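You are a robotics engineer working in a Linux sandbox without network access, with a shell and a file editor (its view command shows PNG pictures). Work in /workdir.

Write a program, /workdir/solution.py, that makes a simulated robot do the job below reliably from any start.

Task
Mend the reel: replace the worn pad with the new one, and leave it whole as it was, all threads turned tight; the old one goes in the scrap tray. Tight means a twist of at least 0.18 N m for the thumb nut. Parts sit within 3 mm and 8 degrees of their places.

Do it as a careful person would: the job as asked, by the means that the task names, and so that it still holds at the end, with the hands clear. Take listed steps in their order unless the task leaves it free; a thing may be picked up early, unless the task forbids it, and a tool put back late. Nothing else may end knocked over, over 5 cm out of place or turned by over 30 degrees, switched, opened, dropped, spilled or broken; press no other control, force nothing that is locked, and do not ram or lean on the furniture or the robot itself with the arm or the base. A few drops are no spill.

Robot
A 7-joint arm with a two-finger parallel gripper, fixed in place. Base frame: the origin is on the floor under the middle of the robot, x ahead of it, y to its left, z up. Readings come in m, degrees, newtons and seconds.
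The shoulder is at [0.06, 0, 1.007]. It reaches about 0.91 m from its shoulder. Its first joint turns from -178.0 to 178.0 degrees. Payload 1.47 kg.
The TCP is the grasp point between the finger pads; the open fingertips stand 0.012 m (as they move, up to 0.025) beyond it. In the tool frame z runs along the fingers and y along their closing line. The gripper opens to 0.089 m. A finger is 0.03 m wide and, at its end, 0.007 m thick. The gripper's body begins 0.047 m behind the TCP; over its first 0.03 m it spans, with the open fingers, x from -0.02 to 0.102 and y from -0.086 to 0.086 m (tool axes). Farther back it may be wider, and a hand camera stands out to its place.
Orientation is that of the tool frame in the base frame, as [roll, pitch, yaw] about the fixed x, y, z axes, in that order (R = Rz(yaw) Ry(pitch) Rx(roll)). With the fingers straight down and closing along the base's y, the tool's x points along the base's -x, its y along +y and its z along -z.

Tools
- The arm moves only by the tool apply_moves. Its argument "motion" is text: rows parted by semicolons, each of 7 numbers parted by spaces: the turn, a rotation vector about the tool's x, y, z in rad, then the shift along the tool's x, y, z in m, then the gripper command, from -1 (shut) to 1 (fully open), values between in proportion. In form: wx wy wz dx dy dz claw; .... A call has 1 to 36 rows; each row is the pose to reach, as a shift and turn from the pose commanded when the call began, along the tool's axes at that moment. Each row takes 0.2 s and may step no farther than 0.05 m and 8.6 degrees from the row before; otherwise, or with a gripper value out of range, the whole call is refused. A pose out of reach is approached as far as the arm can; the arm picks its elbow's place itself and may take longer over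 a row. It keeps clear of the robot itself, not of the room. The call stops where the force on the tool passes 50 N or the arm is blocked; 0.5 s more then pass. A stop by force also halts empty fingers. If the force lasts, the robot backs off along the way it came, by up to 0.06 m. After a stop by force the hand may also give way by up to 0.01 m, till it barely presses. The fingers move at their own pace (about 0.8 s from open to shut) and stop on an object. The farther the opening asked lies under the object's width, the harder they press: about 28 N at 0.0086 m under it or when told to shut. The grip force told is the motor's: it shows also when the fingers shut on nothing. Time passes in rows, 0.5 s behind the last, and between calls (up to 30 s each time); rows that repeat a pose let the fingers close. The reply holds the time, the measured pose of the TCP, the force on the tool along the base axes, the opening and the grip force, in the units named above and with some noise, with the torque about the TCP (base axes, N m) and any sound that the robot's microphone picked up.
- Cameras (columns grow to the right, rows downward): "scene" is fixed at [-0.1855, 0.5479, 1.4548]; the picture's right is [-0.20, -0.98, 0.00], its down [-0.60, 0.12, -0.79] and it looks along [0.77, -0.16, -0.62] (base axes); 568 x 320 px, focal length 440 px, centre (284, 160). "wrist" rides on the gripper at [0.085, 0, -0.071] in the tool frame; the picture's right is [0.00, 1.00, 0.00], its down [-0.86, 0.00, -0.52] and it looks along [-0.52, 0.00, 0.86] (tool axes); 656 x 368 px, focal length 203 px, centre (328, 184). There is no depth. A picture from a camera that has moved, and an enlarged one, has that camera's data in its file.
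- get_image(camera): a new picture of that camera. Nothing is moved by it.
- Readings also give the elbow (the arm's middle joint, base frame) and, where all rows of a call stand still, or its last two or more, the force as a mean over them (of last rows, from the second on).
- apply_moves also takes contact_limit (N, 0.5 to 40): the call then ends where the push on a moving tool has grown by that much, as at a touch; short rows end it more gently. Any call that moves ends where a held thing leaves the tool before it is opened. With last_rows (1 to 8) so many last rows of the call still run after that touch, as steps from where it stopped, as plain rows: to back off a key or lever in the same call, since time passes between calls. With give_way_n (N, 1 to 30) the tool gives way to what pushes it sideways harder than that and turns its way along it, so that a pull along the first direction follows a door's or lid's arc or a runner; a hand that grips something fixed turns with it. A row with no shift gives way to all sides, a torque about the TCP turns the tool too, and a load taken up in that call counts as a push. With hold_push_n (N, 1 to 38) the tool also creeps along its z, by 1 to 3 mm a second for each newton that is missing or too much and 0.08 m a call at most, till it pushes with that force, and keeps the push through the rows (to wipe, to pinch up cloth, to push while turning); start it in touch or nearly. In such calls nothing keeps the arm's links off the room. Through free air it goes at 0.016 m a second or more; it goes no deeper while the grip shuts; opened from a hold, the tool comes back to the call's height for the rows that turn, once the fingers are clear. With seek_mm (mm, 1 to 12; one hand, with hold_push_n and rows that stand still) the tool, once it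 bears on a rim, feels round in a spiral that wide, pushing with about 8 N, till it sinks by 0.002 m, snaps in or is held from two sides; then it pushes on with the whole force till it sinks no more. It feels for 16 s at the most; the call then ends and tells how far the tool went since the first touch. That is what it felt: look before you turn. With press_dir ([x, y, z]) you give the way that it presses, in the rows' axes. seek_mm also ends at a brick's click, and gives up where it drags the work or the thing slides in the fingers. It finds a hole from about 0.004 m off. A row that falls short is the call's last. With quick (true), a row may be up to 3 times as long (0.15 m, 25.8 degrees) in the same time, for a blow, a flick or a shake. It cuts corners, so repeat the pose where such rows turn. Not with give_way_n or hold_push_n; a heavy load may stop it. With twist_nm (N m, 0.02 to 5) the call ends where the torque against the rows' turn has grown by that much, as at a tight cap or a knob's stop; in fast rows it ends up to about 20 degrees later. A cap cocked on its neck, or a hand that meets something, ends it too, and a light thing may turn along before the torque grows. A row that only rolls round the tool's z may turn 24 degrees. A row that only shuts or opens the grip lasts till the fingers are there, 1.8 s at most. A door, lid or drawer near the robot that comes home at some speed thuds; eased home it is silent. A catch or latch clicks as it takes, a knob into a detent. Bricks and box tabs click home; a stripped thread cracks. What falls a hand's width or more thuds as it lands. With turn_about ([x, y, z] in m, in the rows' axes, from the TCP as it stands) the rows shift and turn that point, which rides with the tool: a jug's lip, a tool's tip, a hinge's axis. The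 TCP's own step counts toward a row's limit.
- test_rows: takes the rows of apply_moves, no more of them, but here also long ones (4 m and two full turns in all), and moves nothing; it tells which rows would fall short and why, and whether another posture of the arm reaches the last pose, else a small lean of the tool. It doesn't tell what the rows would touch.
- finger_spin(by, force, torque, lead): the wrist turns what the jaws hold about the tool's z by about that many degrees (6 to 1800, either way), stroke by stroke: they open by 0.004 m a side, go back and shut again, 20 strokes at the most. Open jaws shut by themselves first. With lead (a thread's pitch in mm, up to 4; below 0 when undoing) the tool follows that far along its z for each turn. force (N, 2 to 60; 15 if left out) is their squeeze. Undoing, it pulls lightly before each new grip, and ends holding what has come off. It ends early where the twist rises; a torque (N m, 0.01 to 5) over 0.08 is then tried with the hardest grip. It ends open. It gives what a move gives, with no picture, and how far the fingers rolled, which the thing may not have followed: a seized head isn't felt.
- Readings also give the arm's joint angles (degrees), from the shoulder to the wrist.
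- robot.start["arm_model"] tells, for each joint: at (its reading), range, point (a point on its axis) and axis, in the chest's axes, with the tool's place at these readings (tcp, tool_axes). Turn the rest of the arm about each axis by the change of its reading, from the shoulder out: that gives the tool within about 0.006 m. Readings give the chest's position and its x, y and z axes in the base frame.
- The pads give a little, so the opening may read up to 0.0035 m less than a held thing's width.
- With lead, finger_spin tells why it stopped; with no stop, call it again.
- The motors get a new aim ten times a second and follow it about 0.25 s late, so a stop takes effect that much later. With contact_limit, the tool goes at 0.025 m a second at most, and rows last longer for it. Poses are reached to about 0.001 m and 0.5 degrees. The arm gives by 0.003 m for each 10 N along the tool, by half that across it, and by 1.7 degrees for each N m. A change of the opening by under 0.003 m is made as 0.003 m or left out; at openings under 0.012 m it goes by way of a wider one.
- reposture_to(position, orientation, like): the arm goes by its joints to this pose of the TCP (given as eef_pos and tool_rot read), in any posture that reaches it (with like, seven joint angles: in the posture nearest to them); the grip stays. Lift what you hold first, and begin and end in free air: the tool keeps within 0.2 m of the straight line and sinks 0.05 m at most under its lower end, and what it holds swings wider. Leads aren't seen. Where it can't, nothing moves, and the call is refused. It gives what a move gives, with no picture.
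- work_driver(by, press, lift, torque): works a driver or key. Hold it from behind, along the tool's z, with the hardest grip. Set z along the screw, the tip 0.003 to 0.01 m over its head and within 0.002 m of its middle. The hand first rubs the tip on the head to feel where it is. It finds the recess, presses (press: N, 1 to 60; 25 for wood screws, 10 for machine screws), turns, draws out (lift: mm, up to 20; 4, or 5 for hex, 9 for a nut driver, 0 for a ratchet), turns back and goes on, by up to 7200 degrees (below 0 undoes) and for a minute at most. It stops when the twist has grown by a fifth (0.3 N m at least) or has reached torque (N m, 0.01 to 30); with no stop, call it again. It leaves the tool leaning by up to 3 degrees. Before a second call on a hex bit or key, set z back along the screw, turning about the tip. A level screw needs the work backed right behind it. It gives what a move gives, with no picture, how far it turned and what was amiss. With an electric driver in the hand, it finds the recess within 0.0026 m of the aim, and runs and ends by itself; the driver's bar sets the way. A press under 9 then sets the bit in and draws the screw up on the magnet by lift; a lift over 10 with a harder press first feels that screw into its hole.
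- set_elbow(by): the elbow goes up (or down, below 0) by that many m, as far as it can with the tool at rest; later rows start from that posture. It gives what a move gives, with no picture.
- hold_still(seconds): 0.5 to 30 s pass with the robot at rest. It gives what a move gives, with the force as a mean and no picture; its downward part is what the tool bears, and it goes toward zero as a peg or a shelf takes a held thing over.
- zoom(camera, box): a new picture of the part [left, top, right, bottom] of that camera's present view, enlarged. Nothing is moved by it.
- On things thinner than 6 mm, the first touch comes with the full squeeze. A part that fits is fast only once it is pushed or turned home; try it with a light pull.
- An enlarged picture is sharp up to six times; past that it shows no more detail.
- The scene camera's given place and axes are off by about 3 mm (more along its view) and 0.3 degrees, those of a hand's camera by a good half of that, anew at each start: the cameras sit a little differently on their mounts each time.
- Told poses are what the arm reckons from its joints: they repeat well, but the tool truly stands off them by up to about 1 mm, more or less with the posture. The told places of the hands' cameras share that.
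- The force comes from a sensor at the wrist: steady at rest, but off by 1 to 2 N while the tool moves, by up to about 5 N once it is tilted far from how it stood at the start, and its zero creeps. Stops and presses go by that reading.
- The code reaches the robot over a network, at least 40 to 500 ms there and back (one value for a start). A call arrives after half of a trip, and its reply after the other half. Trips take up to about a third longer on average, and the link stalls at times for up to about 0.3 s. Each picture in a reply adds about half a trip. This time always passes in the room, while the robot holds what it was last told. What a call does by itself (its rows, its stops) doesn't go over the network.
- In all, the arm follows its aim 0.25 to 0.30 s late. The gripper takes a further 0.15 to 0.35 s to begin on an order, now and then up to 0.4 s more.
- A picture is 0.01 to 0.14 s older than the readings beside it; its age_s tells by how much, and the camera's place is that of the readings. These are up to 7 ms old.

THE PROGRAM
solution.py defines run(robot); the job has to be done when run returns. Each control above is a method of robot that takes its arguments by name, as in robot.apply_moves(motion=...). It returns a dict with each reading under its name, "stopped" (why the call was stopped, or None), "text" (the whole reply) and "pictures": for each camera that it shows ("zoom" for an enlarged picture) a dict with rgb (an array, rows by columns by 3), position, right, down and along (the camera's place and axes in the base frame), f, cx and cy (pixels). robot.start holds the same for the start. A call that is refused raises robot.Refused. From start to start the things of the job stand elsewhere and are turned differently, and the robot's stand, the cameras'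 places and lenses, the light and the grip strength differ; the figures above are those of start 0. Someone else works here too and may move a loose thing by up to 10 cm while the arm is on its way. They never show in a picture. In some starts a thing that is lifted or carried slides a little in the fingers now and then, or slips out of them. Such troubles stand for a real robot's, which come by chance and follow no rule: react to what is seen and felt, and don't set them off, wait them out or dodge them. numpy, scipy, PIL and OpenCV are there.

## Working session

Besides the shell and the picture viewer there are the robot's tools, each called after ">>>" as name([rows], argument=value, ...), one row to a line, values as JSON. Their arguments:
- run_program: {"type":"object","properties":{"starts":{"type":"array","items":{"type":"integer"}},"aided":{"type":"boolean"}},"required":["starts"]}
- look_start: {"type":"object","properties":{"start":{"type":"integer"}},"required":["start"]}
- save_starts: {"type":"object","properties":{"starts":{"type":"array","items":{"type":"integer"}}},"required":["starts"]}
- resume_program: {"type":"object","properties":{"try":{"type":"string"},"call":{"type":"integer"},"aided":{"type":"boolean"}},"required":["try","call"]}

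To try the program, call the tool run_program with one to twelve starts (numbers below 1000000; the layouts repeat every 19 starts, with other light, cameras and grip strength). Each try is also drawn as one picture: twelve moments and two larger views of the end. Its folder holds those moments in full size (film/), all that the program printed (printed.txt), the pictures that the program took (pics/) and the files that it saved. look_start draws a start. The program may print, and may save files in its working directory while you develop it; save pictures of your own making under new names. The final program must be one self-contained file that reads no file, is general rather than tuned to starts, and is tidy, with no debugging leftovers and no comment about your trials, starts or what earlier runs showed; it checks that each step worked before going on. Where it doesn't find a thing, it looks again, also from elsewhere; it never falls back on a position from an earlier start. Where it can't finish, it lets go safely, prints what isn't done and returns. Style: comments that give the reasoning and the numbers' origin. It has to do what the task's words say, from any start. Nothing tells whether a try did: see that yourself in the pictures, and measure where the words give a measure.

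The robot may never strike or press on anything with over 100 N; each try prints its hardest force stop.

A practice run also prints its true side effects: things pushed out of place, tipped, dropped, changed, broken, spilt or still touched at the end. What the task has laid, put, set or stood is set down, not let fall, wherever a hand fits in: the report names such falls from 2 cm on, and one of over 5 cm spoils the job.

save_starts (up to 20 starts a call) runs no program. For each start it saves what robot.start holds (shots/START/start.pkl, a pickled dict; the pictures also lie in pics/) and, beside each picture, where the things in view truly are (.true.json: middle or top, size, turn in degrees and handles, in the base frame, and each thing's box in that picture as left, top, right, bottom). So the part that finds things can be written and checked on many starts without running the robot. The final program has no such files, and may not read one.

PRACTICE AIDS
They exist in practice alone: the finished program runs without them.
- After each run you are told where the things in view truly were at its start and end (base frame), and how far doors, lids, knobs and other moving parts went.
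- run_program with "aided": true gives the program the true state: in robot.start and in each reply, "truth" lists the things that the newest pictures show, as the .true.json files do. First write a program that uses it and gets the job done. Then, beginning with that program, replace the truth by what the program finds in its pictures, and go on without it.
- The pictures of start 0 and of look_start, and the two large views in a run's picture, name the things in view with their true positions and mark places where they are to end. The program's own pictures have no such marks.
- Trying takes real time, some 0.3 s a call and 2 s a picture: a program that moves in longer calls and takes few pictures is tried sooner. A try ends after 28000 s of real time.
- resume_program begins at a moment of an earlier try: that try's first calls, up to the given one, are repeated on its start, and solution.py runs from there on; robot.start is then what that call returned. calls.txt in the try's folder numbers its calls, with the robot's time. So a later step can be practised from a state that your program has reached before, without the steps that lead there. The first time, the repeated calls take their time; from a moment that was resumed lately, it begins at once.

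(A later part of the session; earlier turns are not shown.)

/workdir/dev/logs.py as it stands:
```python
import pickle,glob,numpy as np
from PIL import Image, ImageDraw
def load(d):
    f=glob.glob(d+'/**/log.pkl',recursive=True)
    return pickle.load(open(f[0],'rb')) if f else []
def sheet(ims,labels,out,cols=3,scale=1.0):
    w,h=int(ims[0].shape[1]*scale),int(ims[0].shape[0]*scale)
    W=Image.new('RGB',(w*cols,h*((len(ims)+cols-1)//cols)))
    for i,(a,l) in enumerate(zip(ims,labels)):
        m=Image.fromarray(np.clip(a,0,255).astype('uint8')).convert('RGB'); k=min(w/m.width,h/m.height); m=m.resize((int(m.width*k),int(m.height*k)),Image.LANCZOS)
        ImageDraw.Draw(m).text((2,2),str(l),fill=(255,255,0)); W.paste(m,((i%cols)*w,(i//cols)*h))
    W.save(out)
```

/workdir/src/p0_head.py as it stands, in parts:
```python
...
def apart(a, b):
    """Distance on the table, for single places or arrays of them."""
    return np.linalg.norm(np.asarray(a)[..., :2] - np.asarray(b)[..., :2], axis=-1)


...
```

```bash
cd /workdir; grep -h -c -E "SNAG|TOUCH" runs/010_*/log.txt | tr '\n' ' '; echo; grep -h -B7 -A1 "^MOVED" runs/0{09,10}_*/log.txt | cut -c1-150; grep -h -B3 -A3 "LOST" runs/009_start27/log.txt | cut -c1-260; cat runs/009_start27/printed.txt | tail -12; grep -h "out of reach" runs/010_start55/log.txt | cut -c1-330 | head -4
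```

```text
0 0 0 0 0 0 0 0 0 0 0 0 
    white reel flange [0.312, 0.626, 0.79] [0.084, 0.084, 0.022] 2.0 0 [0.779, 0.801]
    satin ribbon roll [0.312, 0.627, 0.795] [0.056, 0.056, 0.025] 2.0 0 [0.783, 0.808]
    blue reel flange [0.312, 0.627, 0.816] [0.084, 0.084, 0.016] 29.0 0 [0.808, 0.824]
    thumb nut [0.239, 0.677, 0.747] [0.03, 0.03, 0.015] -36.0 0 [0.74, 0.755]
    scrap tray [0.602, 0.305, 0.75] [0.12, 0.1, 0.02] -30.0 0 [0.74, 0.76]
54 [4.6s] apply_moves {} t 104.6 [0.4435, 0.5605, 0.886] [-179.8, 0.1, -154.5] F [0.3, -0.1, 0.2] T [0.02, 0.05, -0.01] gap 0.0721 0.2 j7 -155.8 stop:
55 [1.4s] zoom wrist
MOVED roll [0.443 0.56  0.   ] [0.312 0.627 0.795]
57 [4.3s] hold_still {'seconds': 1} t 106.9 [0.4431, 0.5608, 0.886] [-179.8, 0.1, -154.5] F [0.1, 0.1, 0.4] T [-0.01, 0.01, -0.01] gap 0.0721 0.0 j7 -
--
    white reel flange [0.312, 0.626, 0.79] [0.084, 0.084, 0.022] 4.0 0 [0.779, 0.801]
    satin ribbon roll [0.313, 0.625, 0.795] [0.056, 0.056, 0.025] 5.0 0 [0.783, 0.808]
    blue reel flange [0.298, 0.677, 0.802] [0.084, 0.084, 0.016] 36.0 29 [0.769, 0.835]
    thumb nut [0.239, 0.677, 0.747] [0.03, 0.03, 0.015] -36.0 0 [0.74, 0.755]
    scrap tray [0.602, 0.305, 0.75] [0.12, 0.1, 0.02] -30.0 0 [0.74, 0.76]
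85 [19.2s] apply_moves {} t 143.3 [0.4514, 0.5231, 0.8544] [-179.6, 2.0, -154.5] F [0.0, -0.2, 0.2] T [0.03, 0.0, -0.01] gap 0.0425 0.0 j7 -153.5 stop
86 [1.4s] zoom wrist
MOVED white [0.443 0.56  0.   ] [0.312 0.626 0.79 ]
88 [4.6s] hold_still {'seconds': 1} t 145.7 [0.4505, 0.5235, 0.8543] [-179.6, 2.0, -154.5] F [0.0, -0.2, 0.2] T [0.03, 0.0, -0.01] gap 0.0425 0.0 j7 -
--
    white reel flange [0.275, 0.584, 0.79] [0.084, 0.084, 0.022] 5.0 0 [0.779, 0.801]
    satin ribbon roll [0.275, 0.584, 0.795] [0.056, 0.056, 0.025] 5.0 0 [0.783, 0.808]
    blue reel flange [0.275, 0.584, 0.816] [0.084, 0.084, 0.016] 49.0 0 [0.808, 0.824]
    thumb nut [0.199, 0.636, 0.747] [0.03, 0.03, 0.015] -49.0 0 [0.74, 0.755]
    scrap tray [0.552, 0.365, 0.75] [0.12, 0.1, 0.02] 147.0 0 [0.74, 0.76]
58 [5.7s] apply_moves {} t 122.9 [0.4023, 0.5169, 0.8872] [-179.5, 0.4, -154.2] F [-0.5, 0.1, 0.1] T [0.0, -0.06, 0.02] gap 0.0719 0.1 j7 -149.8 stop:
59 [1.5s] zoom wrist
MOVED roll [0.404 0.517 0.   ] [0.275 0.584 0.795]
61 [4.2s] hold_still {'seconds': 1} t 125.5 [0.4027, 0.5174, 0.8871] [-179.5, 0.3, -154.2] F [-0.1, 0.3, 0.3] T [-0.03, 0.0, 0.03] gap 0.0719 0.0 j7 -
--
    white reel flange [0.334, 0.451, 0.79] [0.084, 0.084, 0.022] -46.0 0 [0.779, 0.801]
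    satin ribbon roll [0.334, 0.451, 0.795] [0.056, 0.056, 0.025] -46.0 0 [0.783, 0.808]
    blue reel flange [0.201, 0.52, 0.748] [0.084, 0.084, 0.016] -41.0 0 [0.74, 0.756]
    thumb nut [0.135, 0.566, 0.747] [0.03, 0.03, 0.015] -7.0 0 [0.74, 0.755]
    scrap tray [0.485, 0.228, 0.75] [0.12, 0.1, 0.02] -28.0 0 [0.74, 0.76]
54 [4.1s] apply_moves {} t 99.5 [0.3368, 0.4493, 0.8852] [-180.0, 0.1, -151.6] F [0.0, 0.2, -0.1] T [-0.03, -0.01, 0.0] gap 0.0719 0.1 j7 -146.7 stop:
55 [1.4s] zoom wrist
MOVED roll [0.337 0.45  0.   ] [0.334 0.451 0.795]
57 [3.9s] hold_still {'seconds': 1} t 101.8 [0.3365, 0.4495, 0.8852] [-180.0, 0.1, -151.6] F [0.0, 0.3, -0.1] T [-0.04, 0.01, 0.01] gap 0.0719 0.0 j7 
--
    white reel flange [0.334, 0.451, 0.79] [0.084, 0.084, 0.022] -44.0 0 [0.779, 0.801]
    satin ribbon roll [0.179, 0.625, 0.752] [0.056, 0.056, 0.025] -46.0 0 [0.74, 0.765]
    blue reel flange [0.201, 0.52, 0.748] [0.084, 0.084, 0.016] -41.0 0 [0.74, 0.756]
    thumb nut [0.135, 0.566, 0.747] [0.03, 0.03, 0.015] -7.0 0 [0.74, 0.755]
    scrap tray [0.485, 0.228, 0.75] [0.12, 0.1, 0.02] -28.0 0 [0.74, 0.76]
73 [4.2s] apply_moves {} t 120.6 [0.3364, 0.4494, 0.8844] [179.9, 0.1, -151.5] F [-0.7, 0.5, 0.1] T [-0.09, -0.09, 0.02] gap 0.0425 0.0 j7 -147.2 stop
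74 [1.9s] zoom wrist
MOVED white [0.337 0.45  0.   ] [0.334 0.451 0.79 ]
76 [3.6s] hold_still {'seconds': 1} t 122.9 [0.3371, 0.4496, 0.8843] [180.0, 0.1, -151.6] F [-0.2, -0.1, -0.1] T [0.01, -0.02, 0.0] gap 0.0425 0.0 j7 
--
    blue reel flange [0.135, 0.6, 0.748] [0.084, 0.084, 0.016] 9.0 0 [0.74, 0.756]
    thumb nut [0.091, 0.58, 0.747] [0.03, 0.03, 0.015] 46.0 0 [0.74, 0.755]
    scrap tray [0.485, 0.228, 0.75] [0.12, 0.1, 0.02] -28.0 0 [0.74, 0.76]
    worn pad [0.27, 0.579, 0.774] [0.048, 0.048, 0.009] -43.0 0 [0.77, 0.779]
92 [4.1s] apply_moves {} t 141.7 [0.2672, 0.3424, 1.0635] [-179.3, -0.1, -151.9] F [-0.1, 0.4, 0.0] T [-0.08, -0.01, 0.01] gap 0.0416 0.0 j7 -151.6 st
95 [6.2s] apply_moves {} t 144.8 [0.3368, 0.4496, 0.8864] [-179.2, -0.2, -151.8] F [0.1, 0.1, -0.3] T [-0.03, 0.01, 0.0] gap 0.0616 0.0 j7 -146.9 stop
96 [1.2s] zoom wrist
MOVED worn [0.337 0.45  0.   ] [0.27  0.579 0.774]
98 [3.2s] hold_still {'seconds': 1} t 147.2 [0.3369, 0.4496, 0.8864] [-179.2, -0.2, -151.8] F [0.0, -0.2, -0.5] T [0.02, 0.0, 0.0] gap 0.0616 0.1 j7 -
--
    white reel flange [0.233, 0.696, 0.79] [0.084, 0.084, 0.022] -29.0 0 [0.779, 0.801]
    satin ribbon roll [0.232, 0.695, 0.795] [0.056, 0.056, 0.025] -29.0 0 [0.783, 0.808]
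    blue reel flange [0.139, 0.764, 0.748] [0.084, 0.084, 0.016] 39.0 0 [0.74, 0.756]
    thumb nut [0.103, 0.726, 0.747] [0.03, 0.03, 0.015] 21.0 0 [0.74, 0.755]
    scrap tray [0.5, 0.28, 0.75] [0.12, 0.1, 0.02] 80.0 0 [0.74, 0.76]
84 [17.5s] apply_moves {} t 140.3 [0.3633, 0.5429, 0.8583] [-179.8, 0.8, -145.0] F [-3.4, 5.3, -2.7] T [0.09, -0.02, -0.05] gap 0.0429 2.8 j7 -157.1 s
85 [2.4s] zoom wrist
MOVED white [0.329 0.589 0.   ] [0.349 0.553 0.79 ]
87 [20.8s] hold_still {'seconds': 1} t 142.5 [0.3633, 0.5429, 0.859] [-179.7, 0.8, -145.1] F [-2.5, 4.3, -2.1] T [0.09, 0.07, -0.03] gap 0.0429 2.5 j7
89 [10.1s] apply_moves {} t 143.9 [0.3777, 0.5178, 0.8683] [-179.4, 0.9, -145.4] F [0.1, -0.3, 0.2] T [0.05, 0.02, 0.0] gap 0.0422 0.0 j7 -159.5 stop:
90 [1.2s] zoom wrist
MOVED white [0.349 0.553 0.79 ] [0.349 0.55  0.79 ]
92 [3.8s] hold_still {'seconds': 1} t 146.2 [0.3766, 0.519, 0.8682] [-179.4, 0.9, -145.3] F [0.0, 0.0, 0.2] T [0.01, 0.01, 0.01] gap 0.0422 0.0 j7 -15
--
    blue reel flange [0.139, 0.764, 0.748] [0.084, 0.084, 0.016] 39.0 0 [0.74, 0.756]
    thumb nut [0.103, 0.726, 0.747] [0.03, 0.03, 0.015] 21.0 0 [0.74, 0.755]
    scrap tray [0.498, 0.293, 0.75] [0.12, 0.1, 0.02] 79.0 0 [0.74, 0.76]
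150 [3.4s] apply_moves {} t 238.7 [0.2785, 0.6871, 0.8867] [179.4, 2.0, -144.4] F [0.2, -0.1, 0.7] T [0.04, 0.05, 0.01] gap 0.0414 0.0 j7 -142.2 stop:
151 [1.1s] zoom wrist
152 [3.6s] apply_moves {} t 240.5 [0.2747, 0.6998, 0.7974] [179.4, 1.9, -144.3] F [-0.2, 0.2, 0.1] T [0.01, -0.02, 0.01] gap 0.0414 0.0 j7 -141.7 stop
153 [1.0s] zoom wrist
MOVED white [0.26182486 0.72688582 0.        ] [0.343 0.545 0.79 ]
155 [3.7s] hold_still {'seconds': 1} t 242.8 [0.2749, 0.7001, 0.7978] [179.3, 2.0, -144.4] F [-0.3, 0.2, 0.2] T [0.01, -0.02, 0.01] gap 0.0414 0.1 j7 
--
    white reel flange [0.419, 0.414, 0.79] [0.084, 0.084, 0.022] -21.0 0 [0.779, 0.801]
    satin ribbon roll [0.263, 0.589, 0.752] [0.056, 0.056, 0.025] -20.0 0 [0.74, 0.765]
    blue reel flange [0.285, 0.482, 0.748] [0.084, 0.084, 0.016] -5.0 0 [0.74, 0.756]
    thumb nut [0.22, 0.529, 0.747] [0.03, 0.03, 0.015] -4.0 0 [0.74, 0.755]
    scrap tray [0.608, 0.304, 0.75] [0.12, 0.1, 0.02] -44.0 0 [0.74, 0.76]
68 [4.9s] apply_moves {} t 119.1 [0.4195, 0.4129, 0.885] [179.9, -0.1, -161.2] F [-0.4, 0.3, -0.2] T [-0.04, -0.05, -0.01] gap 0.0424 0.1 j7 -163.1 st
69 [1.8s] zoom wrist
MOVED white [0.421 0.413 0.   ] [0.419 0.414 0.79 ]
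71 [5.2s] hold_still {'seconds': 1} t 121.5 [0.42, 0.4129, 0.8853] [-180.0, 0.0, -161.3] F [-0.1, 0.2, -0.1] T [-0.04, -0.01, 0.0] gap 0.0424 0.0 j7 -
--
    white reel flange [0.21, 0.604, 0.79] [0.084, 0.084, 0.022] -9.0 0 [0.779, 0.801]
    satin ribbon roll [0.21, 0.604, 0.795] [0.056, 0.056, 0.025] -9.0 0 [0.783, 0.808]
    blue reel flange [0.21, 0.604, 0.816] [0.084, 0.084, 0.016] 10.0 0 [0.808, 0.824]
    thumb nut [0.066, 0.684, 0.754] [0.03, 0.03, 0.015] -127.0 90 [0.734, 0.773]
    scrap tray [0.552, 0.29, 0.75] [0.12, 0.1, 0.02] -35.0 0 [0.74, 0.76]
70 [5.6s] apply_moves {} t 125.5 [0.3418, 0.5421, 0.8827] [178.0, 0.8, -147.4] F [0.3, 0.2, -0.1] T [-0.03, 0.03, 0.0] gap 0.072 0.1 j7 -146.2 stop: N
71 [1.5s] zoom wrist
MOVED roll [0.342 0.54  0.   ] [0.21  0.604 0.795]
73 [4.4s] hold_still {'seconds': 1} t 128.1 [0.3414, 0.5423, 0.8825] [178.1, 0.7, -147.3] F [0.2, 0.2, 0.2] T [-0.03, 0.04, 0.01] gap 0.072 0.2 j7 -14
--
    white reel flange [0.21, 0.604, 0.79] [0.084, 0.084, 0.022] -8.0 0 [0.779, 0.801]
    satin ribbon roll [0.211, 0.605, 0.795] [0.056, 0.056, 0.025] -8.0 0 [0.783, 0.808]
    blue reel flange [0.187, 0.713, 0.757] [0.084, 0.084, 0.016] 9.0 13 [0.736, 0.778]
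    thumb nut [0.066, 0.684, 0.754] [0.03, 0.03, 0.015] -127.0 90 [0.734, 0.773]
    scrap tray [0.552, 0.29, 0.75] [0.12, 0.1, 0.02] -35.0 0 [0.74, 0.76]
101 [8.0s] apply_moves {} t 160.4 [0.3402, 0.5376, 0.8646] [178.9, 1.2, -148.0] F [0.1, 0.8, 0.3] T [-0.12, 0.02, 0.0] gap 0.0415 0.2 j7 -148.3 stop: 
102 [1.7s] zoom wrist
MOVED white [0.342 0.54  0.   ] [0.21  0.604 0.79 ]
104 [4.3s] hold_still {'seconds': 1} t 163.0 [0.3404, 0.5374, 0.8646] [178.9, 1.2, -148.0] F [0.2, 0.8, 0.3] T [-0.12, 0.03, 0.0] gap 0.0415 0.1 j7 -1
--
    white reel flange [0.522, 0.501, 0.79] [0.084, 0.084, 0.022] -60.0 0 [0.779, 0.801]
    satin ribbon roll [0.522, 0.501, 0.795] [0.056, 0.056, 0.025] -60.0 0 [0.783, 0.808]
    blue reel flange [0.389, 0.57, 0.748] [0.084, 0.084, 0.016] -56.0 0 [0.74, 0.756]
    thumb nut [0.323, 0.618, 0.747] [0.03, 0.03, 0.015] -165.0 0 [0.74, 0.755]
    scrap tray [0.629, 0.328, 0.75] [0.12, 0.1, 0.02] 155.0 0 [0.74, 0.76]
67 [3.6s] apply_moves {} t 142.9 [0.5246, 0.4993, 0.8847] [-180.0, 0.0, -162.9] F [0.1, 0.3, -0.1] T [-0.05, 0.01, 0.0] gap 0.0716 0.0 j7 -149.5 stop:
68 [1.1s] zoom wrist
MOVED roll [0.525 0.5   0.   ] [0.522 0.501 0.795]
70 [3.4s] hold_still {'seconds': 1} t 145.6 [0.5243, 0.4996, 0.8847] [-180.0, 0.1, -162.9] F [0.2, 0.5, -0.1] T [-0.07, 0.03, 0.0] gap 0.0716 0.0 j7 -
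--
    satin ribbon roll [0.405, 0.651, 0.77] [0.056, 0.056, 0.025] -52.0 33 [0.74, 0.799]
    blue reel flange [0.389, 0.571, 0.748] [0.084, 0.084, 0.016] -57.0 0 [0.74, 0.756]
    thumb nut [0.323, 0.618, 0.747] [0.03, 0.03, 0.015] -165.0 0 [0.74, 0.755]
    scrap tray [0.629, 0.328, 0.75] [0.12, 0.1, 0.02] 155.0 0 [0.74, 0.76]
    worn pad [0.523, 0.501, 0.774] [0.048, 0.048, 0.009] -72.0 0 [0.77, 0.779]
86 [9.3s] apply_moves {} t 166.9 [0.5422, 0.479, 0.8262] [179.4, 1.9, -163.2] F [-1.2, 1.8, -0.2] T [-0.03, 0.06, 0.0] gap 0.0415 0.0 j7 -150.7 stop: 
87 [1.6s] zoom wrist
MOVED white [0.525 0.5   0.   ] [0.414 0.607 0.754]
89 [7.4s] hold_still {'seconds': 1} t 169.6 [0.5424, 0.4786, 0.8259] [179.7, 1.9, -163.2] F [-2.0, 1.7, -0.4] T [-0.05, 0.1, -0.02] gap 0.0415 0.0 j7 
--
    blue reel flange [0.385, 0.532, 0.748] [0.084, 0.084, 0.016] -58.0 0 [0.74, 0.756]
    thumb nut [0.323, 0.618, 0.747] [0.03, 0.03, 0.015] -165.0 0 [0.74, 0.755]
    scrap tray [0.64, 0.309, 0.75] [0.12, 0.1, 0.02] 152.0 0 [0.74, 0.76]
    worn pad [0.568, 0.454, 0.774] [0.048, 0.048, 0.009] -70.0 0 [0.77, 0.779]
121 [8.9s] apply_moves {} t 210.1 [0.4123, 0.3926, 1.0215] [179.9, 3.6, -163.3] F [0.5, 0.3, -0.6] T [-0.05, 0.07, -0.01] gap 0.0415 0.1 j7 -146.0 sto
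124 [4.5s] apply_moves {} t 213.0 [0.5182, 0.4937, 0.8657] [-180.0, 3.5, -163.2] F [-0.7, 0.8, -0.9] T [-0.13, -0.09, -0.01] gap 0.0617 0.2 j7 -144.5 
125 [1.5s] zoom wrist
MOVED worn [0.525 0.5   0.   ] [0.568 0.454 0.774]
127 [4.5s] hold_still {'seconds': 1} t 215.7 [0.5189, 0.4934, 0.8663] [179.9, 3.6, -163.3] F [0.0, 0.5, -0.2] T [-0.08, 0.01, 0.0] gap 0.0617 0.0 j7 -
--
    thumb nut [0.323, 0.618, 0.747] [0.03, 0.03, 0.015] -165.0 0 [0.74, 0.755]
    scrap tray [0.64, 0.309, 0.75] [0.12, 0.1, 0.02] 152.0 0 [0.74, 0.76]
    worn pad [0.645, 0.311, 0.748] [0.048, 0.048, 0.009] -87.0 0 [0.744, 0.753]
165 [5.8s] apply_moves {} t 270.1 [0.4773, 0.5934, 0.8859] [179.8, 3.5, -163.7] F [0.0, 0.3, -0.4] T [-0.06, 0.01, -0.01] gap 0.0415 0.1 j7 -137.9 sto
166 [1.3s] zoom wrist
167 [4.3s] apply_moves {} t 272.4 [0.4761, 0.6066, 0.7974] [179.9, 3.5, -163.7] F [0.1, 0.6, -0.4] T [-0.1, 0.02, -0.01] gap 0.0415 0.1 j7 -137.7 stop
168 [1.3s] zoom wrist
MOVED white [0.45782486 0.63788582 0.        ] [0.456 0.629 0.751]
170 [4.2s] hold_still {'seconds': 1} t 275.1 [0.4759, 0.6064, 0.7969] [179.9, 3.5, -163.7] F [0.1, 0.5, -0.4] T [-0.08, 0.02, -0.01] gap 0.0415 0.0 j7
--
    thumb nut [0.323, 0.618, 0.747] [0.03, 0.03, 0.015] -165.0 0 [0.74, 0.755]
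    scrap tray [0.64, 0.309, 0.75] [0.12, 0.1, 0.02] 152.0 0 [0.74, 0.76]
    worn pad [0.645, 0.311, 0.748] [0.048, 0.048, 0.009] -87.0 0 [0.744, 0.753]
204 [4.5s] apply_moves {} t 326.9 [0.3942, 0.6487, 0.8824] [179.0, 4.4, -164.3] F [0.3, 0.6, -0.4] T [-0.1, 0.05, -0.01] gap 0.0716 0.0 j7 -126.0 stop
205 [1.3s] zoom wrist
206 [4.1s] apply_moves {} t 329.0 [0.3929, 0.6599, 0.798] [179.0, 4.4, -164.3] F [0.4, -0.2, 0.0] T [0.02, 0.09, 0.0] gap 0.0716 0.1 j7 -125.7 stop: N
207 [1.1s] zoom wrist
MOVED roll [0.36943651 0.6767767  0.        ] [0.569 0.603 0.752]
209 [3.4s] hold_still {'seconds': 1} t 331.7 [0.3931, 0.6604, 0.7993] [178.9, 4.4, -164.4] F [0.3, 0.7, -0.6] T [-0.12, 0.04, -0.02] gap 0.0716 0.2 j7
--
    white reel flange [0.217, 0.359, 0.79] [0.084, 0.084, 0.022] -91.0 0 [0.779, 0.801]
    satin ribbon roll [0.217, 0.358, 0.795] [0.056, 0.056, 0.025] -88.0 0 [0.783, 0.808]
    blue reel flange [0.218, 0.359, 0.816] [0.084, 0.084, 0.016] -56.0 0 [0.808, 0.824]
    thumb nut [0.143, 0.41, 0.747] [0.03, 0.03, 0.015] -97.0 0 [0.74, 0.755]
    scrap tray [0.59, 0.234, 0.75] [0.12, 0.1, 0.02] -41.0 0 [0.74, 0.76]
54 [3.5s] apply_moves {} t 100.9 [0.3444, 0.29, 0.89] [-178.5, 1.5, -165.5] F [0.2, 0.3, 0.6] T [-0.06, 0.02, 0.0] gap 0.072 0.1 j7 -148.5 stop: None 
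55 [1.2s] zoom wrist
MOVED roll [0.344 0.293 0.   ] [0.217 0.358 0.795]
57 [3.9s] hold_still {'seconds': 1} t 103.1 [0.3441, 0.29, 0.8908] [-178.4, 1.6, -165.5] F [0.0, 0.0, 0.1] T [-0.01, -0.01, -0.01] gap 0.072 0.0 j7 -1
--
    white reel flange [0.19, 0.463, 0.79] [0.084, 0.084, 0.022] -89.0 0 [0.779, 0.801]
    satin ribbon roll [0.19, 0.463, 0.795] [0.056, 0.056, 0.025] -73.0 0 [0.783, 0.808]
    blue reel flange [0.19, 0.464, 0.816] [0.084, 0.084, 0.016] -53.0 0 [0.808, 0.824]
    thumb nut [0.104, 0.446, 0.747] [0.03, 0.03, 0.015] 51.0 0 [0.74, 0.755]
    scrap tray [0.59, 0.234, 0.75] [0.12, 0.1, 0.02] -41.0 0 [0.74, 0.76]
73 [4.8s] apply_moves {} t 119.4 [0.3375, 0.2902, 0.8943] [-178.0, 1.3, -165.7] F [0.1, -0.1, 0.2] T [0.01, 0.0, 0.0] gap 0.0416 0.1 j7 -148.1 stop: N
74 [1.7s] zoom wrist
MOVED white [0.344 0.293 0.   ] [0.19  0.463 0.79 ]
76 [3.8s] hold_still {'seconds': 1} t 121.6 [0.3373, 0.2907, 0.8943] [-178.0, 1.4, -165.7] F [0.1, 0.1, 0.0] T [-0.02, 0.0, -0.01] gap 0.0416 0.1 j7 -
--
    white reel flange [0.382, 0.569, 0.79] [0.084, 0.084, 0.022] 80.0 0 [0.779, 0.801]
    satin ribbon roll [0.382, 0.569, 0.795] [0.056, 0.056, 0.025] 85.0 0 [0.783, 0.808]
    blue reel flange [0.382, 0.57, 0.816] [0.084, 0.084, 0.016] 85.0 0 [0.808, 0.824]
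    thumb nut [0.298, 0.629, 0.747] [0.03, 0.03, 0.015] -54.0 0 [0.74, 0.755]
    scrap tray [0.666, 0.394, 0.75] [0.12, 0.1, 0.02] -50.0 0 [0.74, 0.76]
54 [4.3s] apply_moves {} t 101.3 [0.5072, 0.5023, 0.8864] [-179.8, 0.4, -162.4] F [-0.1, -0.1, -0.1] T [0.01, -0.02, 0.0] gap 0.072 0.1 j7 -148.1 stop
55 [1.4s] zoom wrist
MOVED roll [0.507 0.503 0.   ] [0.382 0.569 0.795]
57 [4.1s] hold_still {'seconds': 1} t 103.7 [0.5062, 0.5022, 0.8865] [-179.8, 0.5, -162.4] F [-0.5, 0.0, -0.2] T [0.0, -0.08, 0.0] gap 0.072 0.0 j7 -1
--
    white reel flange [0.166, 0.559, 0.79] [0.084, 0.084, 0.022] 24.0 0 [0.779, 0.801]
    satin ribbon roll [0.167, 0.559, 0.795] [0.056, 0.056, 0.025] 24.0 0 [0.783, 0.808]
    blue reel flange [0.166, 0.559, 0.816] [0.084, 0.084, 0.016] 57.0 0 [0.808, 0.824]
    thumb nut [0.083, 0.615, 0.747] [0.03, 0.03, 0.015] -1.0 0 [0.74, 0.755]
    scrap tray [0.486, 0.394, 0.75] [0.12, 0.1, 0.02] 64.0 0 [0.74, 0.76]
54 [3.9s] apply_moves {} t 104.6 [0.2948, 0.4928, 0.8855] [-179.9, 0.0, -145.8] F [-0.1, -0.1, 0.2] T [0.01, 0.01, 0.0] gap 0.072 0.1 j7 -147.0 stop: 
55 [1.9s] zoom wrist
MOVED roll [0.296 0.492 0.   ] [0.167 0.559 0.795]
57 [4.0s] hold_still {'seconds': 1} t 107.3 [0.2957, 0.492, 0.8852] [-179.8, 0.0, -145.9] F [0.2, 0.1, 0.5] T [-0.01, 0.04, 0.0] gap 0.072 0.0 j7 -146
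--
    white reel flange [0.415, 0.596, 0.79] [0.084, 0.084, 0.022] 37.0 0 [0.779, 0.801]
    satin ribbon roll [0.415, 0.596, 0.795] [0.056, 0.056, 0.025] 37.0 0 [0.783, 0.808]
    blue reel flange [0.415, 0.595, 0.816] [0.084, 0.084, 0.016] 79.0 0 [0.808, 0.824]
    thumb nut [0.232, 0.701, 0.747] [0.03, 0.03, 0.015] 53.0 0 [0.74, 0.755]
    scrap tray [0.587, 0.469, 0.75] [0.12, 0.1, 0.02] -32.0 0 [0.74, 0.76]
40 [9.7s] apply_moves {} t 80.4 [0.4215, 0.5959, 0.8528] [179.3, 0.1, -149.0] F [-2.7, 3.0, -0.5] T [0.04, 0.01, 0.01] gap 0.0432 0.0 j7 -151.6 stop: 
41 [1.8s] zoom wrist
MOVED blue [0.414 0.596 0.   ] [0.44  0.581 0.816]
43 [22.3s] hold_still {'seconds': 1} t 82.2 [0.4218, 0.5955, 0.8526] [179.4, 0.2, -149.1] F [-2.5, 3.1, -0.8] T [0.03, 0.02, 0.02] gap 0.0432 0.0 j7 -
--
    white reel flange [0.278, 0.655, 0.79] [0.084, 0.084, 0.022] 34.0 0 [0.779, 0.801]
    satin ribbon roll [0.278, 0.655, 0.795] [0.056, 0.056, 0.025] 34.0 0 [0.783, 0.808]
    blue reel flange [0.278, 0.655, 0.816] [0.084, 0.084, 0.016] 77.0 0 [0.808, 0.824]
    thumb nut [0.223, 0.714, 0.747] [0.03, 0.03, 0.015] 27.0 0 [0.74, 0.755]
    scrap tray [0.587, 0.469, 0.75] [0.12, 0.1, 0.02] -32.0 0 [0.74, 0.76]
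59 [4.5s] apply_moves {} t 98.4 [0.4152, 0.5996, 0.8872] [-179.8, 0.4, -149.3] F [0.0, 0.2, 0.2] T [-0.03, 0.0, 0.02] gap 0.072 0.0 j7 -150.2 stop: No
60 [1.0s] zoom wrist
MOVED roll [0.414 0.596 0.   ] [0.278 0.655 0.795]
62 [3.3s] hold_still {'seconds': 1} t 100.2 [0.4153, 0.5995, 0.8872] [-179.8, 0.4, -149.3] F [0.1, 0.2, 0.1] T [-0.02, 0.01, 0.01] gap 0.072 0.0 j7 -1
--
    white reel flange [0.269, 0.683, 0.79] [0.084, 0.084, 0.022] 36.0 0 [0.779, 0.801]
    satin ribbon roll [0.269, 0.683, 0.795] [0.056, 0.056, 0.025] 35.0 0 [0.783, 0.808]
    blue reel flange [0.269, 0.682, 0.816] [0.084, 0.084, 0.016] 82.0 0 [0.808, 0.824]
    thumb nut [0.203, 0.75, 0.747] [0.03, 0.03, 0.015] 77.0 0 [0.74, 0.755]
    scrap tray [0.587, 0.469, 0.75] [0.12, 0.1, 0.02] -32.0 0 [0.74, 0.76]
78 [8.6s] apply_moves {} t 114.6 [0.4267, 0.5396, 0.8624] [-179.6, 0.7, -149.1] F [-0.8, 0.5, 0.1] T [-0.06, -0.08, 0.01] gap 0.0416 0.1 j7 -154.9 sto
79 [1.0s] zoom wrist
MOVED white [0.414 0.596 0.   ] [0.27  0.682 0.79 ]
81 [3.3s] hold_still {'seconds': 1} t 116.4 [0.4272, 0.5395, 0.8624] [-179.4, 0.8, -149.3] F [-0.2, 0.1, 0.0] T [-0.02, -0.03, 0.01] gap 0.0416 0.1 j7
--
    white reel flange [0.294, 0.484, 0.79] [0.084, 0.084, 0.022] 10.0 0 [0.779, 0.801]
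    satin ribbon roll [0.294, 0.483, 0.795] [0.056, 0.056, 0.025] 10.0 0 [0.783, 0.808]
    blue reel flange [0.293, 0.484, 0.816] [0.084, 0.084, 0.016] 31.0 0 [0.808, 0.824]
    thumb nut [0.207, 0.537, 0.747] [0.03, 0.03, 0.015] 60.0 0 [0.74, 0.755]
    scrap tray [0.606, 0.337, 0.75] [0.12, 0.1, 0.02] -48.0 0 [0.74, 0.76]
54 [3.6s] apply_moves {} t 94.2 [0.4234, 0.4184, 0.8862] [-179.8, 0.0, -161.5] F [-0.2, -0.5, 0.2] T [0.1, -0.02, -0.01] gap 0.0724 0.0 j7 -149.9 stop
55 [1.2s] zoom wrist
MOVED roll [0.424 0.418 0.   ] [0.294 0.483 0.795]
57 [3.9s] hold_still {'seconds': 1} t 96.2 [0.4236, 0.418, 0.8862] [-179.7, 0.1, -161.6] F [0.1, -0.2, 0.0] T [0.03, 0.01, 0.0] gap 0.0724 0.1 j7 -149
--
    white reel flange [0.268, 0.588, 0.79] [0.084, 0.084, 0.022] 25.0 0 [0.779, 0.801]
    satin ribbon roll [0.269, 0.589, 0.795] [0.056, 0.056, 0.025] 26.0 0 [0.783, 0.808]
    blue reel flange [0.268, 0.588, 0.816] [0.084, 0.084, 0.016] 40.0 0 [0.808, 0.824]
    thumb nut [0.187, 0.541, 0.747] [0.03, 0.03, 0.015] 80.0 0 [0.74, 0.755]
    scrap tray [0.606, 0.337, 0.75] [0.12, 0.1, 0.02] -48.0 0 [0.74, 0.76]
73 [5.3s] apply_moves {} t 113.0 [0.421, 0.4188, 0.8894] [-178.8, 0.5, -161.5] F [0.2, 0.0, -0.4] T [0.0, 0.03, 0.0] gap 0.0423 0.1 j7 -148.8 stop: No
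74 [1.0s] zoom wrist
MOVED white [0.424 0.418 0.   ] [0.268 0.588 0.79 ]
76 [3.2s] hold_still {'seconds': 1} t 114.9 [0.4211, 0.4187, 0.8894] [-178.8, 0.5, -161.6] F [0.2, 0.2, -0.4] T [-0.01, 0.03, 0.0] gap 0.0423 0.1 j7 -
--
    scrap tray [0.474, 0.294, 0.75] 2.0 0 [0.74, 0.76] 119
    satin ribbon roll [0.351, 0.221, 0.752] -137.0 0 [0.74, 0.765] 119
    worn pad [0.474, 0.294, 0.748] -140.0 0 [0.744, 0.753] 119
120 [7s] mv8  t 212.7 [0.3228, 0.562, 0.8849] [-179.9, 0.1, 174.7] F [-0.2, 0.0, -0.2] T [0.0, -0.02, 0.01] gap 0.0396 0.1 j7 -99.9  
121 zoom above_white
122 [4s] mv3  t 214.1 [0.3225, 0.5631, 0.7974] [179.9, 0.2, 174.9] F [-0.4, -0.1, 0.2] T [0.02, -0.05, 0.0] gap 0.0396 0.0 j7 -97.8  
123 zoom low_white
MOVED white [0.323 0.562] [0.36  0.527 0.751]
124 get_image moved_white
--
    thumb nut [0.187, 0.605, 0.747] -14.0 0 [0.74, 0.755] 117
    scrap tray [0.52, 0.439, 0.75] -137.0 0 [0.74, 0.76] 117
    worn pad [0.519, 0.439, 0.748] -60.0 0 [0.744, 0.753] 117
118 [9s] mv11  t 218.9 [0.582, 0.2824, 0.8845] [180.0, -0.2, -176.6] F [-0.1, 0.5, 0.1] T [-0.08, 0.0, -0.01] gap 0.04 0.0 j7 -158.5  
119 zoom above_white
120 [3s] mv3  t 220.5 [0.5828, 0.2822, 0.7978] [179.9, -0.2, -176.6] F [0.0, -0.3, 0.7] T [0.03, -0.01, 0.0] gap 0.04 0.0 j7 -160.3  
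121 zoom low_white
MOVED white [0.582 0.281] [0.58  0.281 0.751]
122 get_image moved_white
--
    satin ribbon roll [0.439, 0.456, 0.752] 76.0 0 [0.74, 0.765] 140
    worn pad [0.587, 0.469, 0.748] 8.0 0 [0.744, 0.753] 140
141 [12s] mv22  t 237.2 [0.4254, 0.5268, 0.8848] [-179.8, -0.1, 60.0] F [0.5, 0.1, -0.6] T [-0.02, 0.06, 0.01] gap 0.0698 0.1 j7 -13.2  
142 [13s] mv21  t 242.1 [0.438, 0.4578, 0.8854] [-179.9, 0.0, -94.6] F [0.0, 0.1, -0.7] T [0.0, 0.0, 0.01] gap 0.0698 0.2 j7 124.5  
143 zoom above_roll
144 [3s] mv3  t 243.4 [0.4387, 0.4581, 0.7999] [-179.9, -0.1, -94.5] F [0.3, 0.2, -1.4] T [-0.02, 0.04, 0.01] gap 0.0698 0.0 j7 121.6  
145 zoom low_roll
MOVED roll [0.438 0.458] [0.439 0.456 0.752]
146 get_image moved_roll
33 [5.2s] apply_moves {} t 77.7 [0.1703, 0.6403, 0.8726] [-179.8, -0.2, -146.5] F [0.8, 0.4, -0.3] T [-0.07, 0.09, 0.0] gap 0.0 22.5 j7 -129.9 stop: stopped in row 7: the held thing left the tool; the commanded pose is now the measured one ['heard: thud']
34 [1.3s] zoom wrist
INHAND nut carried [-104.3   43.7 -118.6] 86
LOST nut
35 [4.4s] apply_moves {} t 80.0 [0.1699, 0.6402, 0.8725] [-179.9, -0.2, -146.4] F [0.1, 0.6, 0.0] T [-0.09, 0.02, 0.01] gap 0.0888 0.1 j7 -130.0 stop: None ['mean force: [0.13, 0.61, 0.0]']
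37 [3.8s] apply_moves {} t 82.2 [0.1547, 0.5764, 0.9708] [-180.0, -0.1, -146.4] F [-0.2, 0.4, 0.0] T [-0.04, -0.03, 0.0] gap 0.0888 0.1 j7 -130.1 stop: None []
    reel base [0.342, 0.54, 0.789] [0.15, 0.12, 0.098] -27.0 0 [0.74, 0.838]
--
80 [27.0s] apply_moves {} t 135.4 [0.2106, 0.6029, 0.8531] [178.1, 0.8, -147.6] F [0.2, 0.7, 0.1] T [-0.16, -0.01, -0.03] gap 0.0077 27.7 j7 -131.1 stop: stopped in row 4: the held thing left the tool; the commanded pose is now the measured one ['stops so far:
81 [4.9s] zoom wrist
INHAND roll lifted [ -0.6   1.1 -58.1] 0
LOST roll
82 [17.6s] apply_moves {} t 138.6 [0.2112, 0.6019, 0.8532] [178.3, 0.8, -147.6] F [-0.1, 0.3, -0.2] T [-0.04, -0.02, -0.01] gap 0.0888 0.1 j7 -131.1 stop: None ['mean force: [0.22, 0.45, -0.03]', 'stops so far: 2, the hardest at 84 N']
84 [4.0s] apply_moves {} t 140.7 [0.1911, 0.5375, 0.9669] [178.3, 0.8, -147.6] F [0.4, 0.1, -0.2] T [-0.02, 0.06, 0.01] gap 0.0888 0.0 j7 -133.0 stop: None ['stops so far: 2, the hardest at 84 N']
    reel base [0.21, 0.604, 0.789] [0.15, 0.12, 0.098] -26.0 0 [0.74, 0.838]
--
111 [28.4s] apply_moves {} t 172.0 [0.2095, 0.6033, 0.864] [179.4, 1.4, -148.2] F [0.1, 0.4, -16.3] T [-0.05, -0.02, 0.0] gap 0.0079 27.3 j7 -133.0 stop: None ['stops so far: 4, the hardest at 84 N']
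112 [3.2s] zoom wrist
INHAND white lifted [ -4.5  -1.3 -48. ] 1
LOST white
113 [12.8s] apply_moves {} t 175.2 [0.2099, 0.603, 0.8653] [179.2, 1.8, -148.3] F [0.3, 0.6, 0.3] T [-0.08, 0.06, 0.0] gap 0.0883 0.0 j7 -132.7 stop: None ['mean force: [0.21, 0.58, -2.85]', 'stops so far: 4, the hardest at 84 N']
115 [5.5s] apply_moves {} t 177.6 [0.1865, 0.5399, 0.9663] [179.0, 1.6, -148.2] F [0.0, 1.0, 0.3] T [-0.16, 0.01, -0.01] gap 0.0883 0.0 j7 -133.0 stop: None ['stops so far: 4, the hardest at 84 N']
    reel base [0.206, 0.601, 0.789] [0.15, 0.12, 0.098] -24.0 0 [0.74, 0.838]
--
123 [26.4s] apply_moves {} t 186.8 [0.206, 0.5987, 0.8658] [179.6, 1.9, -148.3] F [0.0, 1.0, -16.3] T [-0.1, -0.06, 0.0] gap 0.0079 27.8 j7 -131.5 stop: None ['stops so far: 5, the hardest at 84 N']
124 [3.4s] zoom wrist
INHAND white lifted [ -5.   -1.7 -45.8] 0
LOST white
125 [15.4s] apply_moves {} t 189.8 [0.2062, 0.5985, 0.8663] [179.2, 2.1, -148.3] F [-0.1, 0.5, 0.5] T [-0.08, -0.01, -0.02] gap 0.0888 0.0 j7 -131.6 stop: None ['mean force: [0.13, 0.64, -2.11]', 'stops so far: 5, the hardest at 84 N']
127 [4.2s] apply_moves {} t 192.0 [0.1828, 0.5349, 0.9665] [179.2, 2.1, -148.2] F [0.1, 0.9, -0.3] T [-0.13, 0.03, 0.0] gap 0.0888 0.0 j7 -132.0 stop: None ['stops so far: 5, the hardest at 84 N']
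    reel base [0.202, 0.599, 0.789] [0.15, 0.12, 0.098] -24.0 0 [0.74, 0.838]
--
135 [27.4s] apply_moves {} t 201.2 [0.2011, 0.5973, 0.8669] [179.5, 2.3, -148.3] F [0.1, 0.1, -16.1] T [-0.01, -0.04, 0.0] gap 0.0079 27.9 j7 -130.2 stop: None ['stops so far: 6, the hardest at 84 N']
136 [3.3s] zoom wrist
INHAND white lifted [ -4.1  -1.3 -44.9] 0
LOST white
137 [14.3s] apply_moves {} t 204.2 [0.201, 0.5971, 0.8667] [179.1, 2.5, -148.2] F [-0.2, 0.6, 0.3] T [-0.09, -0.01, -0.01] gap 0.0888 0.0 j7 -130.2 stop: None ['mean force: [-0.06, 0.58, -2.32]', 'stops so far: 6, the hardest at 84 N']
139 [4.5s] apply_moves {} t 206.5 [0.1765, 0.5342, 0.9673] [179.0, 2.6, -148.2] F [0.3, 0.7, -0.1] T [-0.1, 0.05, 0.0] gap 0.0888 0.0 j7 -130.9 stop: None ['stops so far: 6, the hardest at 84 N']
    reel base [0.198, 0.596, 0.789] [0.15, 0.12, 0.098] -24.0 0 [0.74, 0.838]
  File "<frozen runpy>", line 88, in _run_code
  File "solution.py", line 90, in run
    try: body(robot,x)
         ~~~~^^^^^^^^^
  File "solution.py", line 183, in body
    robust(k,lambda:pick(x,k,c0,PARTS[k]['seat'],R),lambda:setdown(x,k,spots[k],0.74,R))
    ~~~~~~^^^^^^^^^^^^^^^^^^^^^^^^^^^^^^^^^^^^^^^^^^^^^^^^^^^^^^^^^^^^^^^^^^^^^^^^^^^^^^
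  File "solution.py", line 180, in robust
    raise RuntimeError('lost')
RuntimeError: lost
93 [13s] mv18  t 177.7 [0.5521, 0.5286, 0.8098] [-179.9, -0.1, -156.0] F [0.4, -0.1, -0.5] T [0.02, 0.05, 0.0] gap 0.0471 27.3 j7 -154.9  ['out of reach, approached as far as the arm can: row 11 (row 11: the arm is stretched; short by 0.003 m and 0.0']
111 [14s] mv16  t 199.9 [0.4496, 0.5994, 0.8736] [179.9, 0.0, -146.1] F [0.7, 0.1, -0.6] T [-0.02, 0.09, 0.0] gap 0.0471 27.8 j7 -155.1  ['out of reach, approached as far as the arm can: row 13 (row 13: the arm is stretched; short by 0.004 m and 0.0']
131 [13s] mv18  t 224.2 [0.4068, 0.624, 0.8794] [179.8, -0.1, -144.3] F [0.3, 0.1, -1.1] T [-0.02, 0.05, 0.0] gap 0.0236 27.8 j7 -152.8  ['out of reach, approached as far as the arm can: row 14 (row 14: the arm is stretched; short by 0.01 m and 0.0 ']
159 [7s] mv16  t 262.9 [0.4626, 0.5902, 0.8749] [-180.0, 0.0, 153.8] F [0.2, 0.4, -1.3] T [-0.05, 0.03, 0.01] gap 0.0552 27.6 j7 -98.6  ['out of reach, approached as far as the arm can: row 6 (row 6: the arm is stretched; short by 0.005 m and 5.0 d']
```

```bash
cd /workdir; python - <<'E'
import sys; sys.path.insert(0,'dev')
from lib import *
for d in sorted(glob.glob('runs/010_*'))+sorted(glob.glob('runs/008_*')):
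    L=load(d); prev={}
    for l in L:
        for k in('new pad','white reel flange','blue reel flange','satin ribbon roll','thumb nut','scrap tray','reel base'):
            t=l['truth'].get(k)
            if not t: continue
            if k in prev and prev[k][0]['foot_top_z'][0]<0.7415 and t['foot_top_z'][0]<0.7415 and apart(t['centre'],prev[k][0]['centre'])>0.01:
                print(d,k,prev[k][0]['centre'],prev[k][0]['n'],'->',t['centre'],t['n'],l['tag'],l['p'],'prev pic',prev[k][1],prev[k][2])
            prev[k]=(t,l['tag'],l['p'])
import pickle
print(pickle.load(open('shots/0/start.pkl','rb'))['arm_model'])
E
```

```text
runs/010_start28 white reel flange [0.323, 0.562, 0.751] 121 -> [0.36, 0.527, 0.751] 123 low_white [0.3225 0.5631 0.7974] prev pic above_white [0.3228 0.562  0.8849]Traceback (most recent call last):
  File "<stdin>", line 10, in <module>
KeyError: 'n'
```

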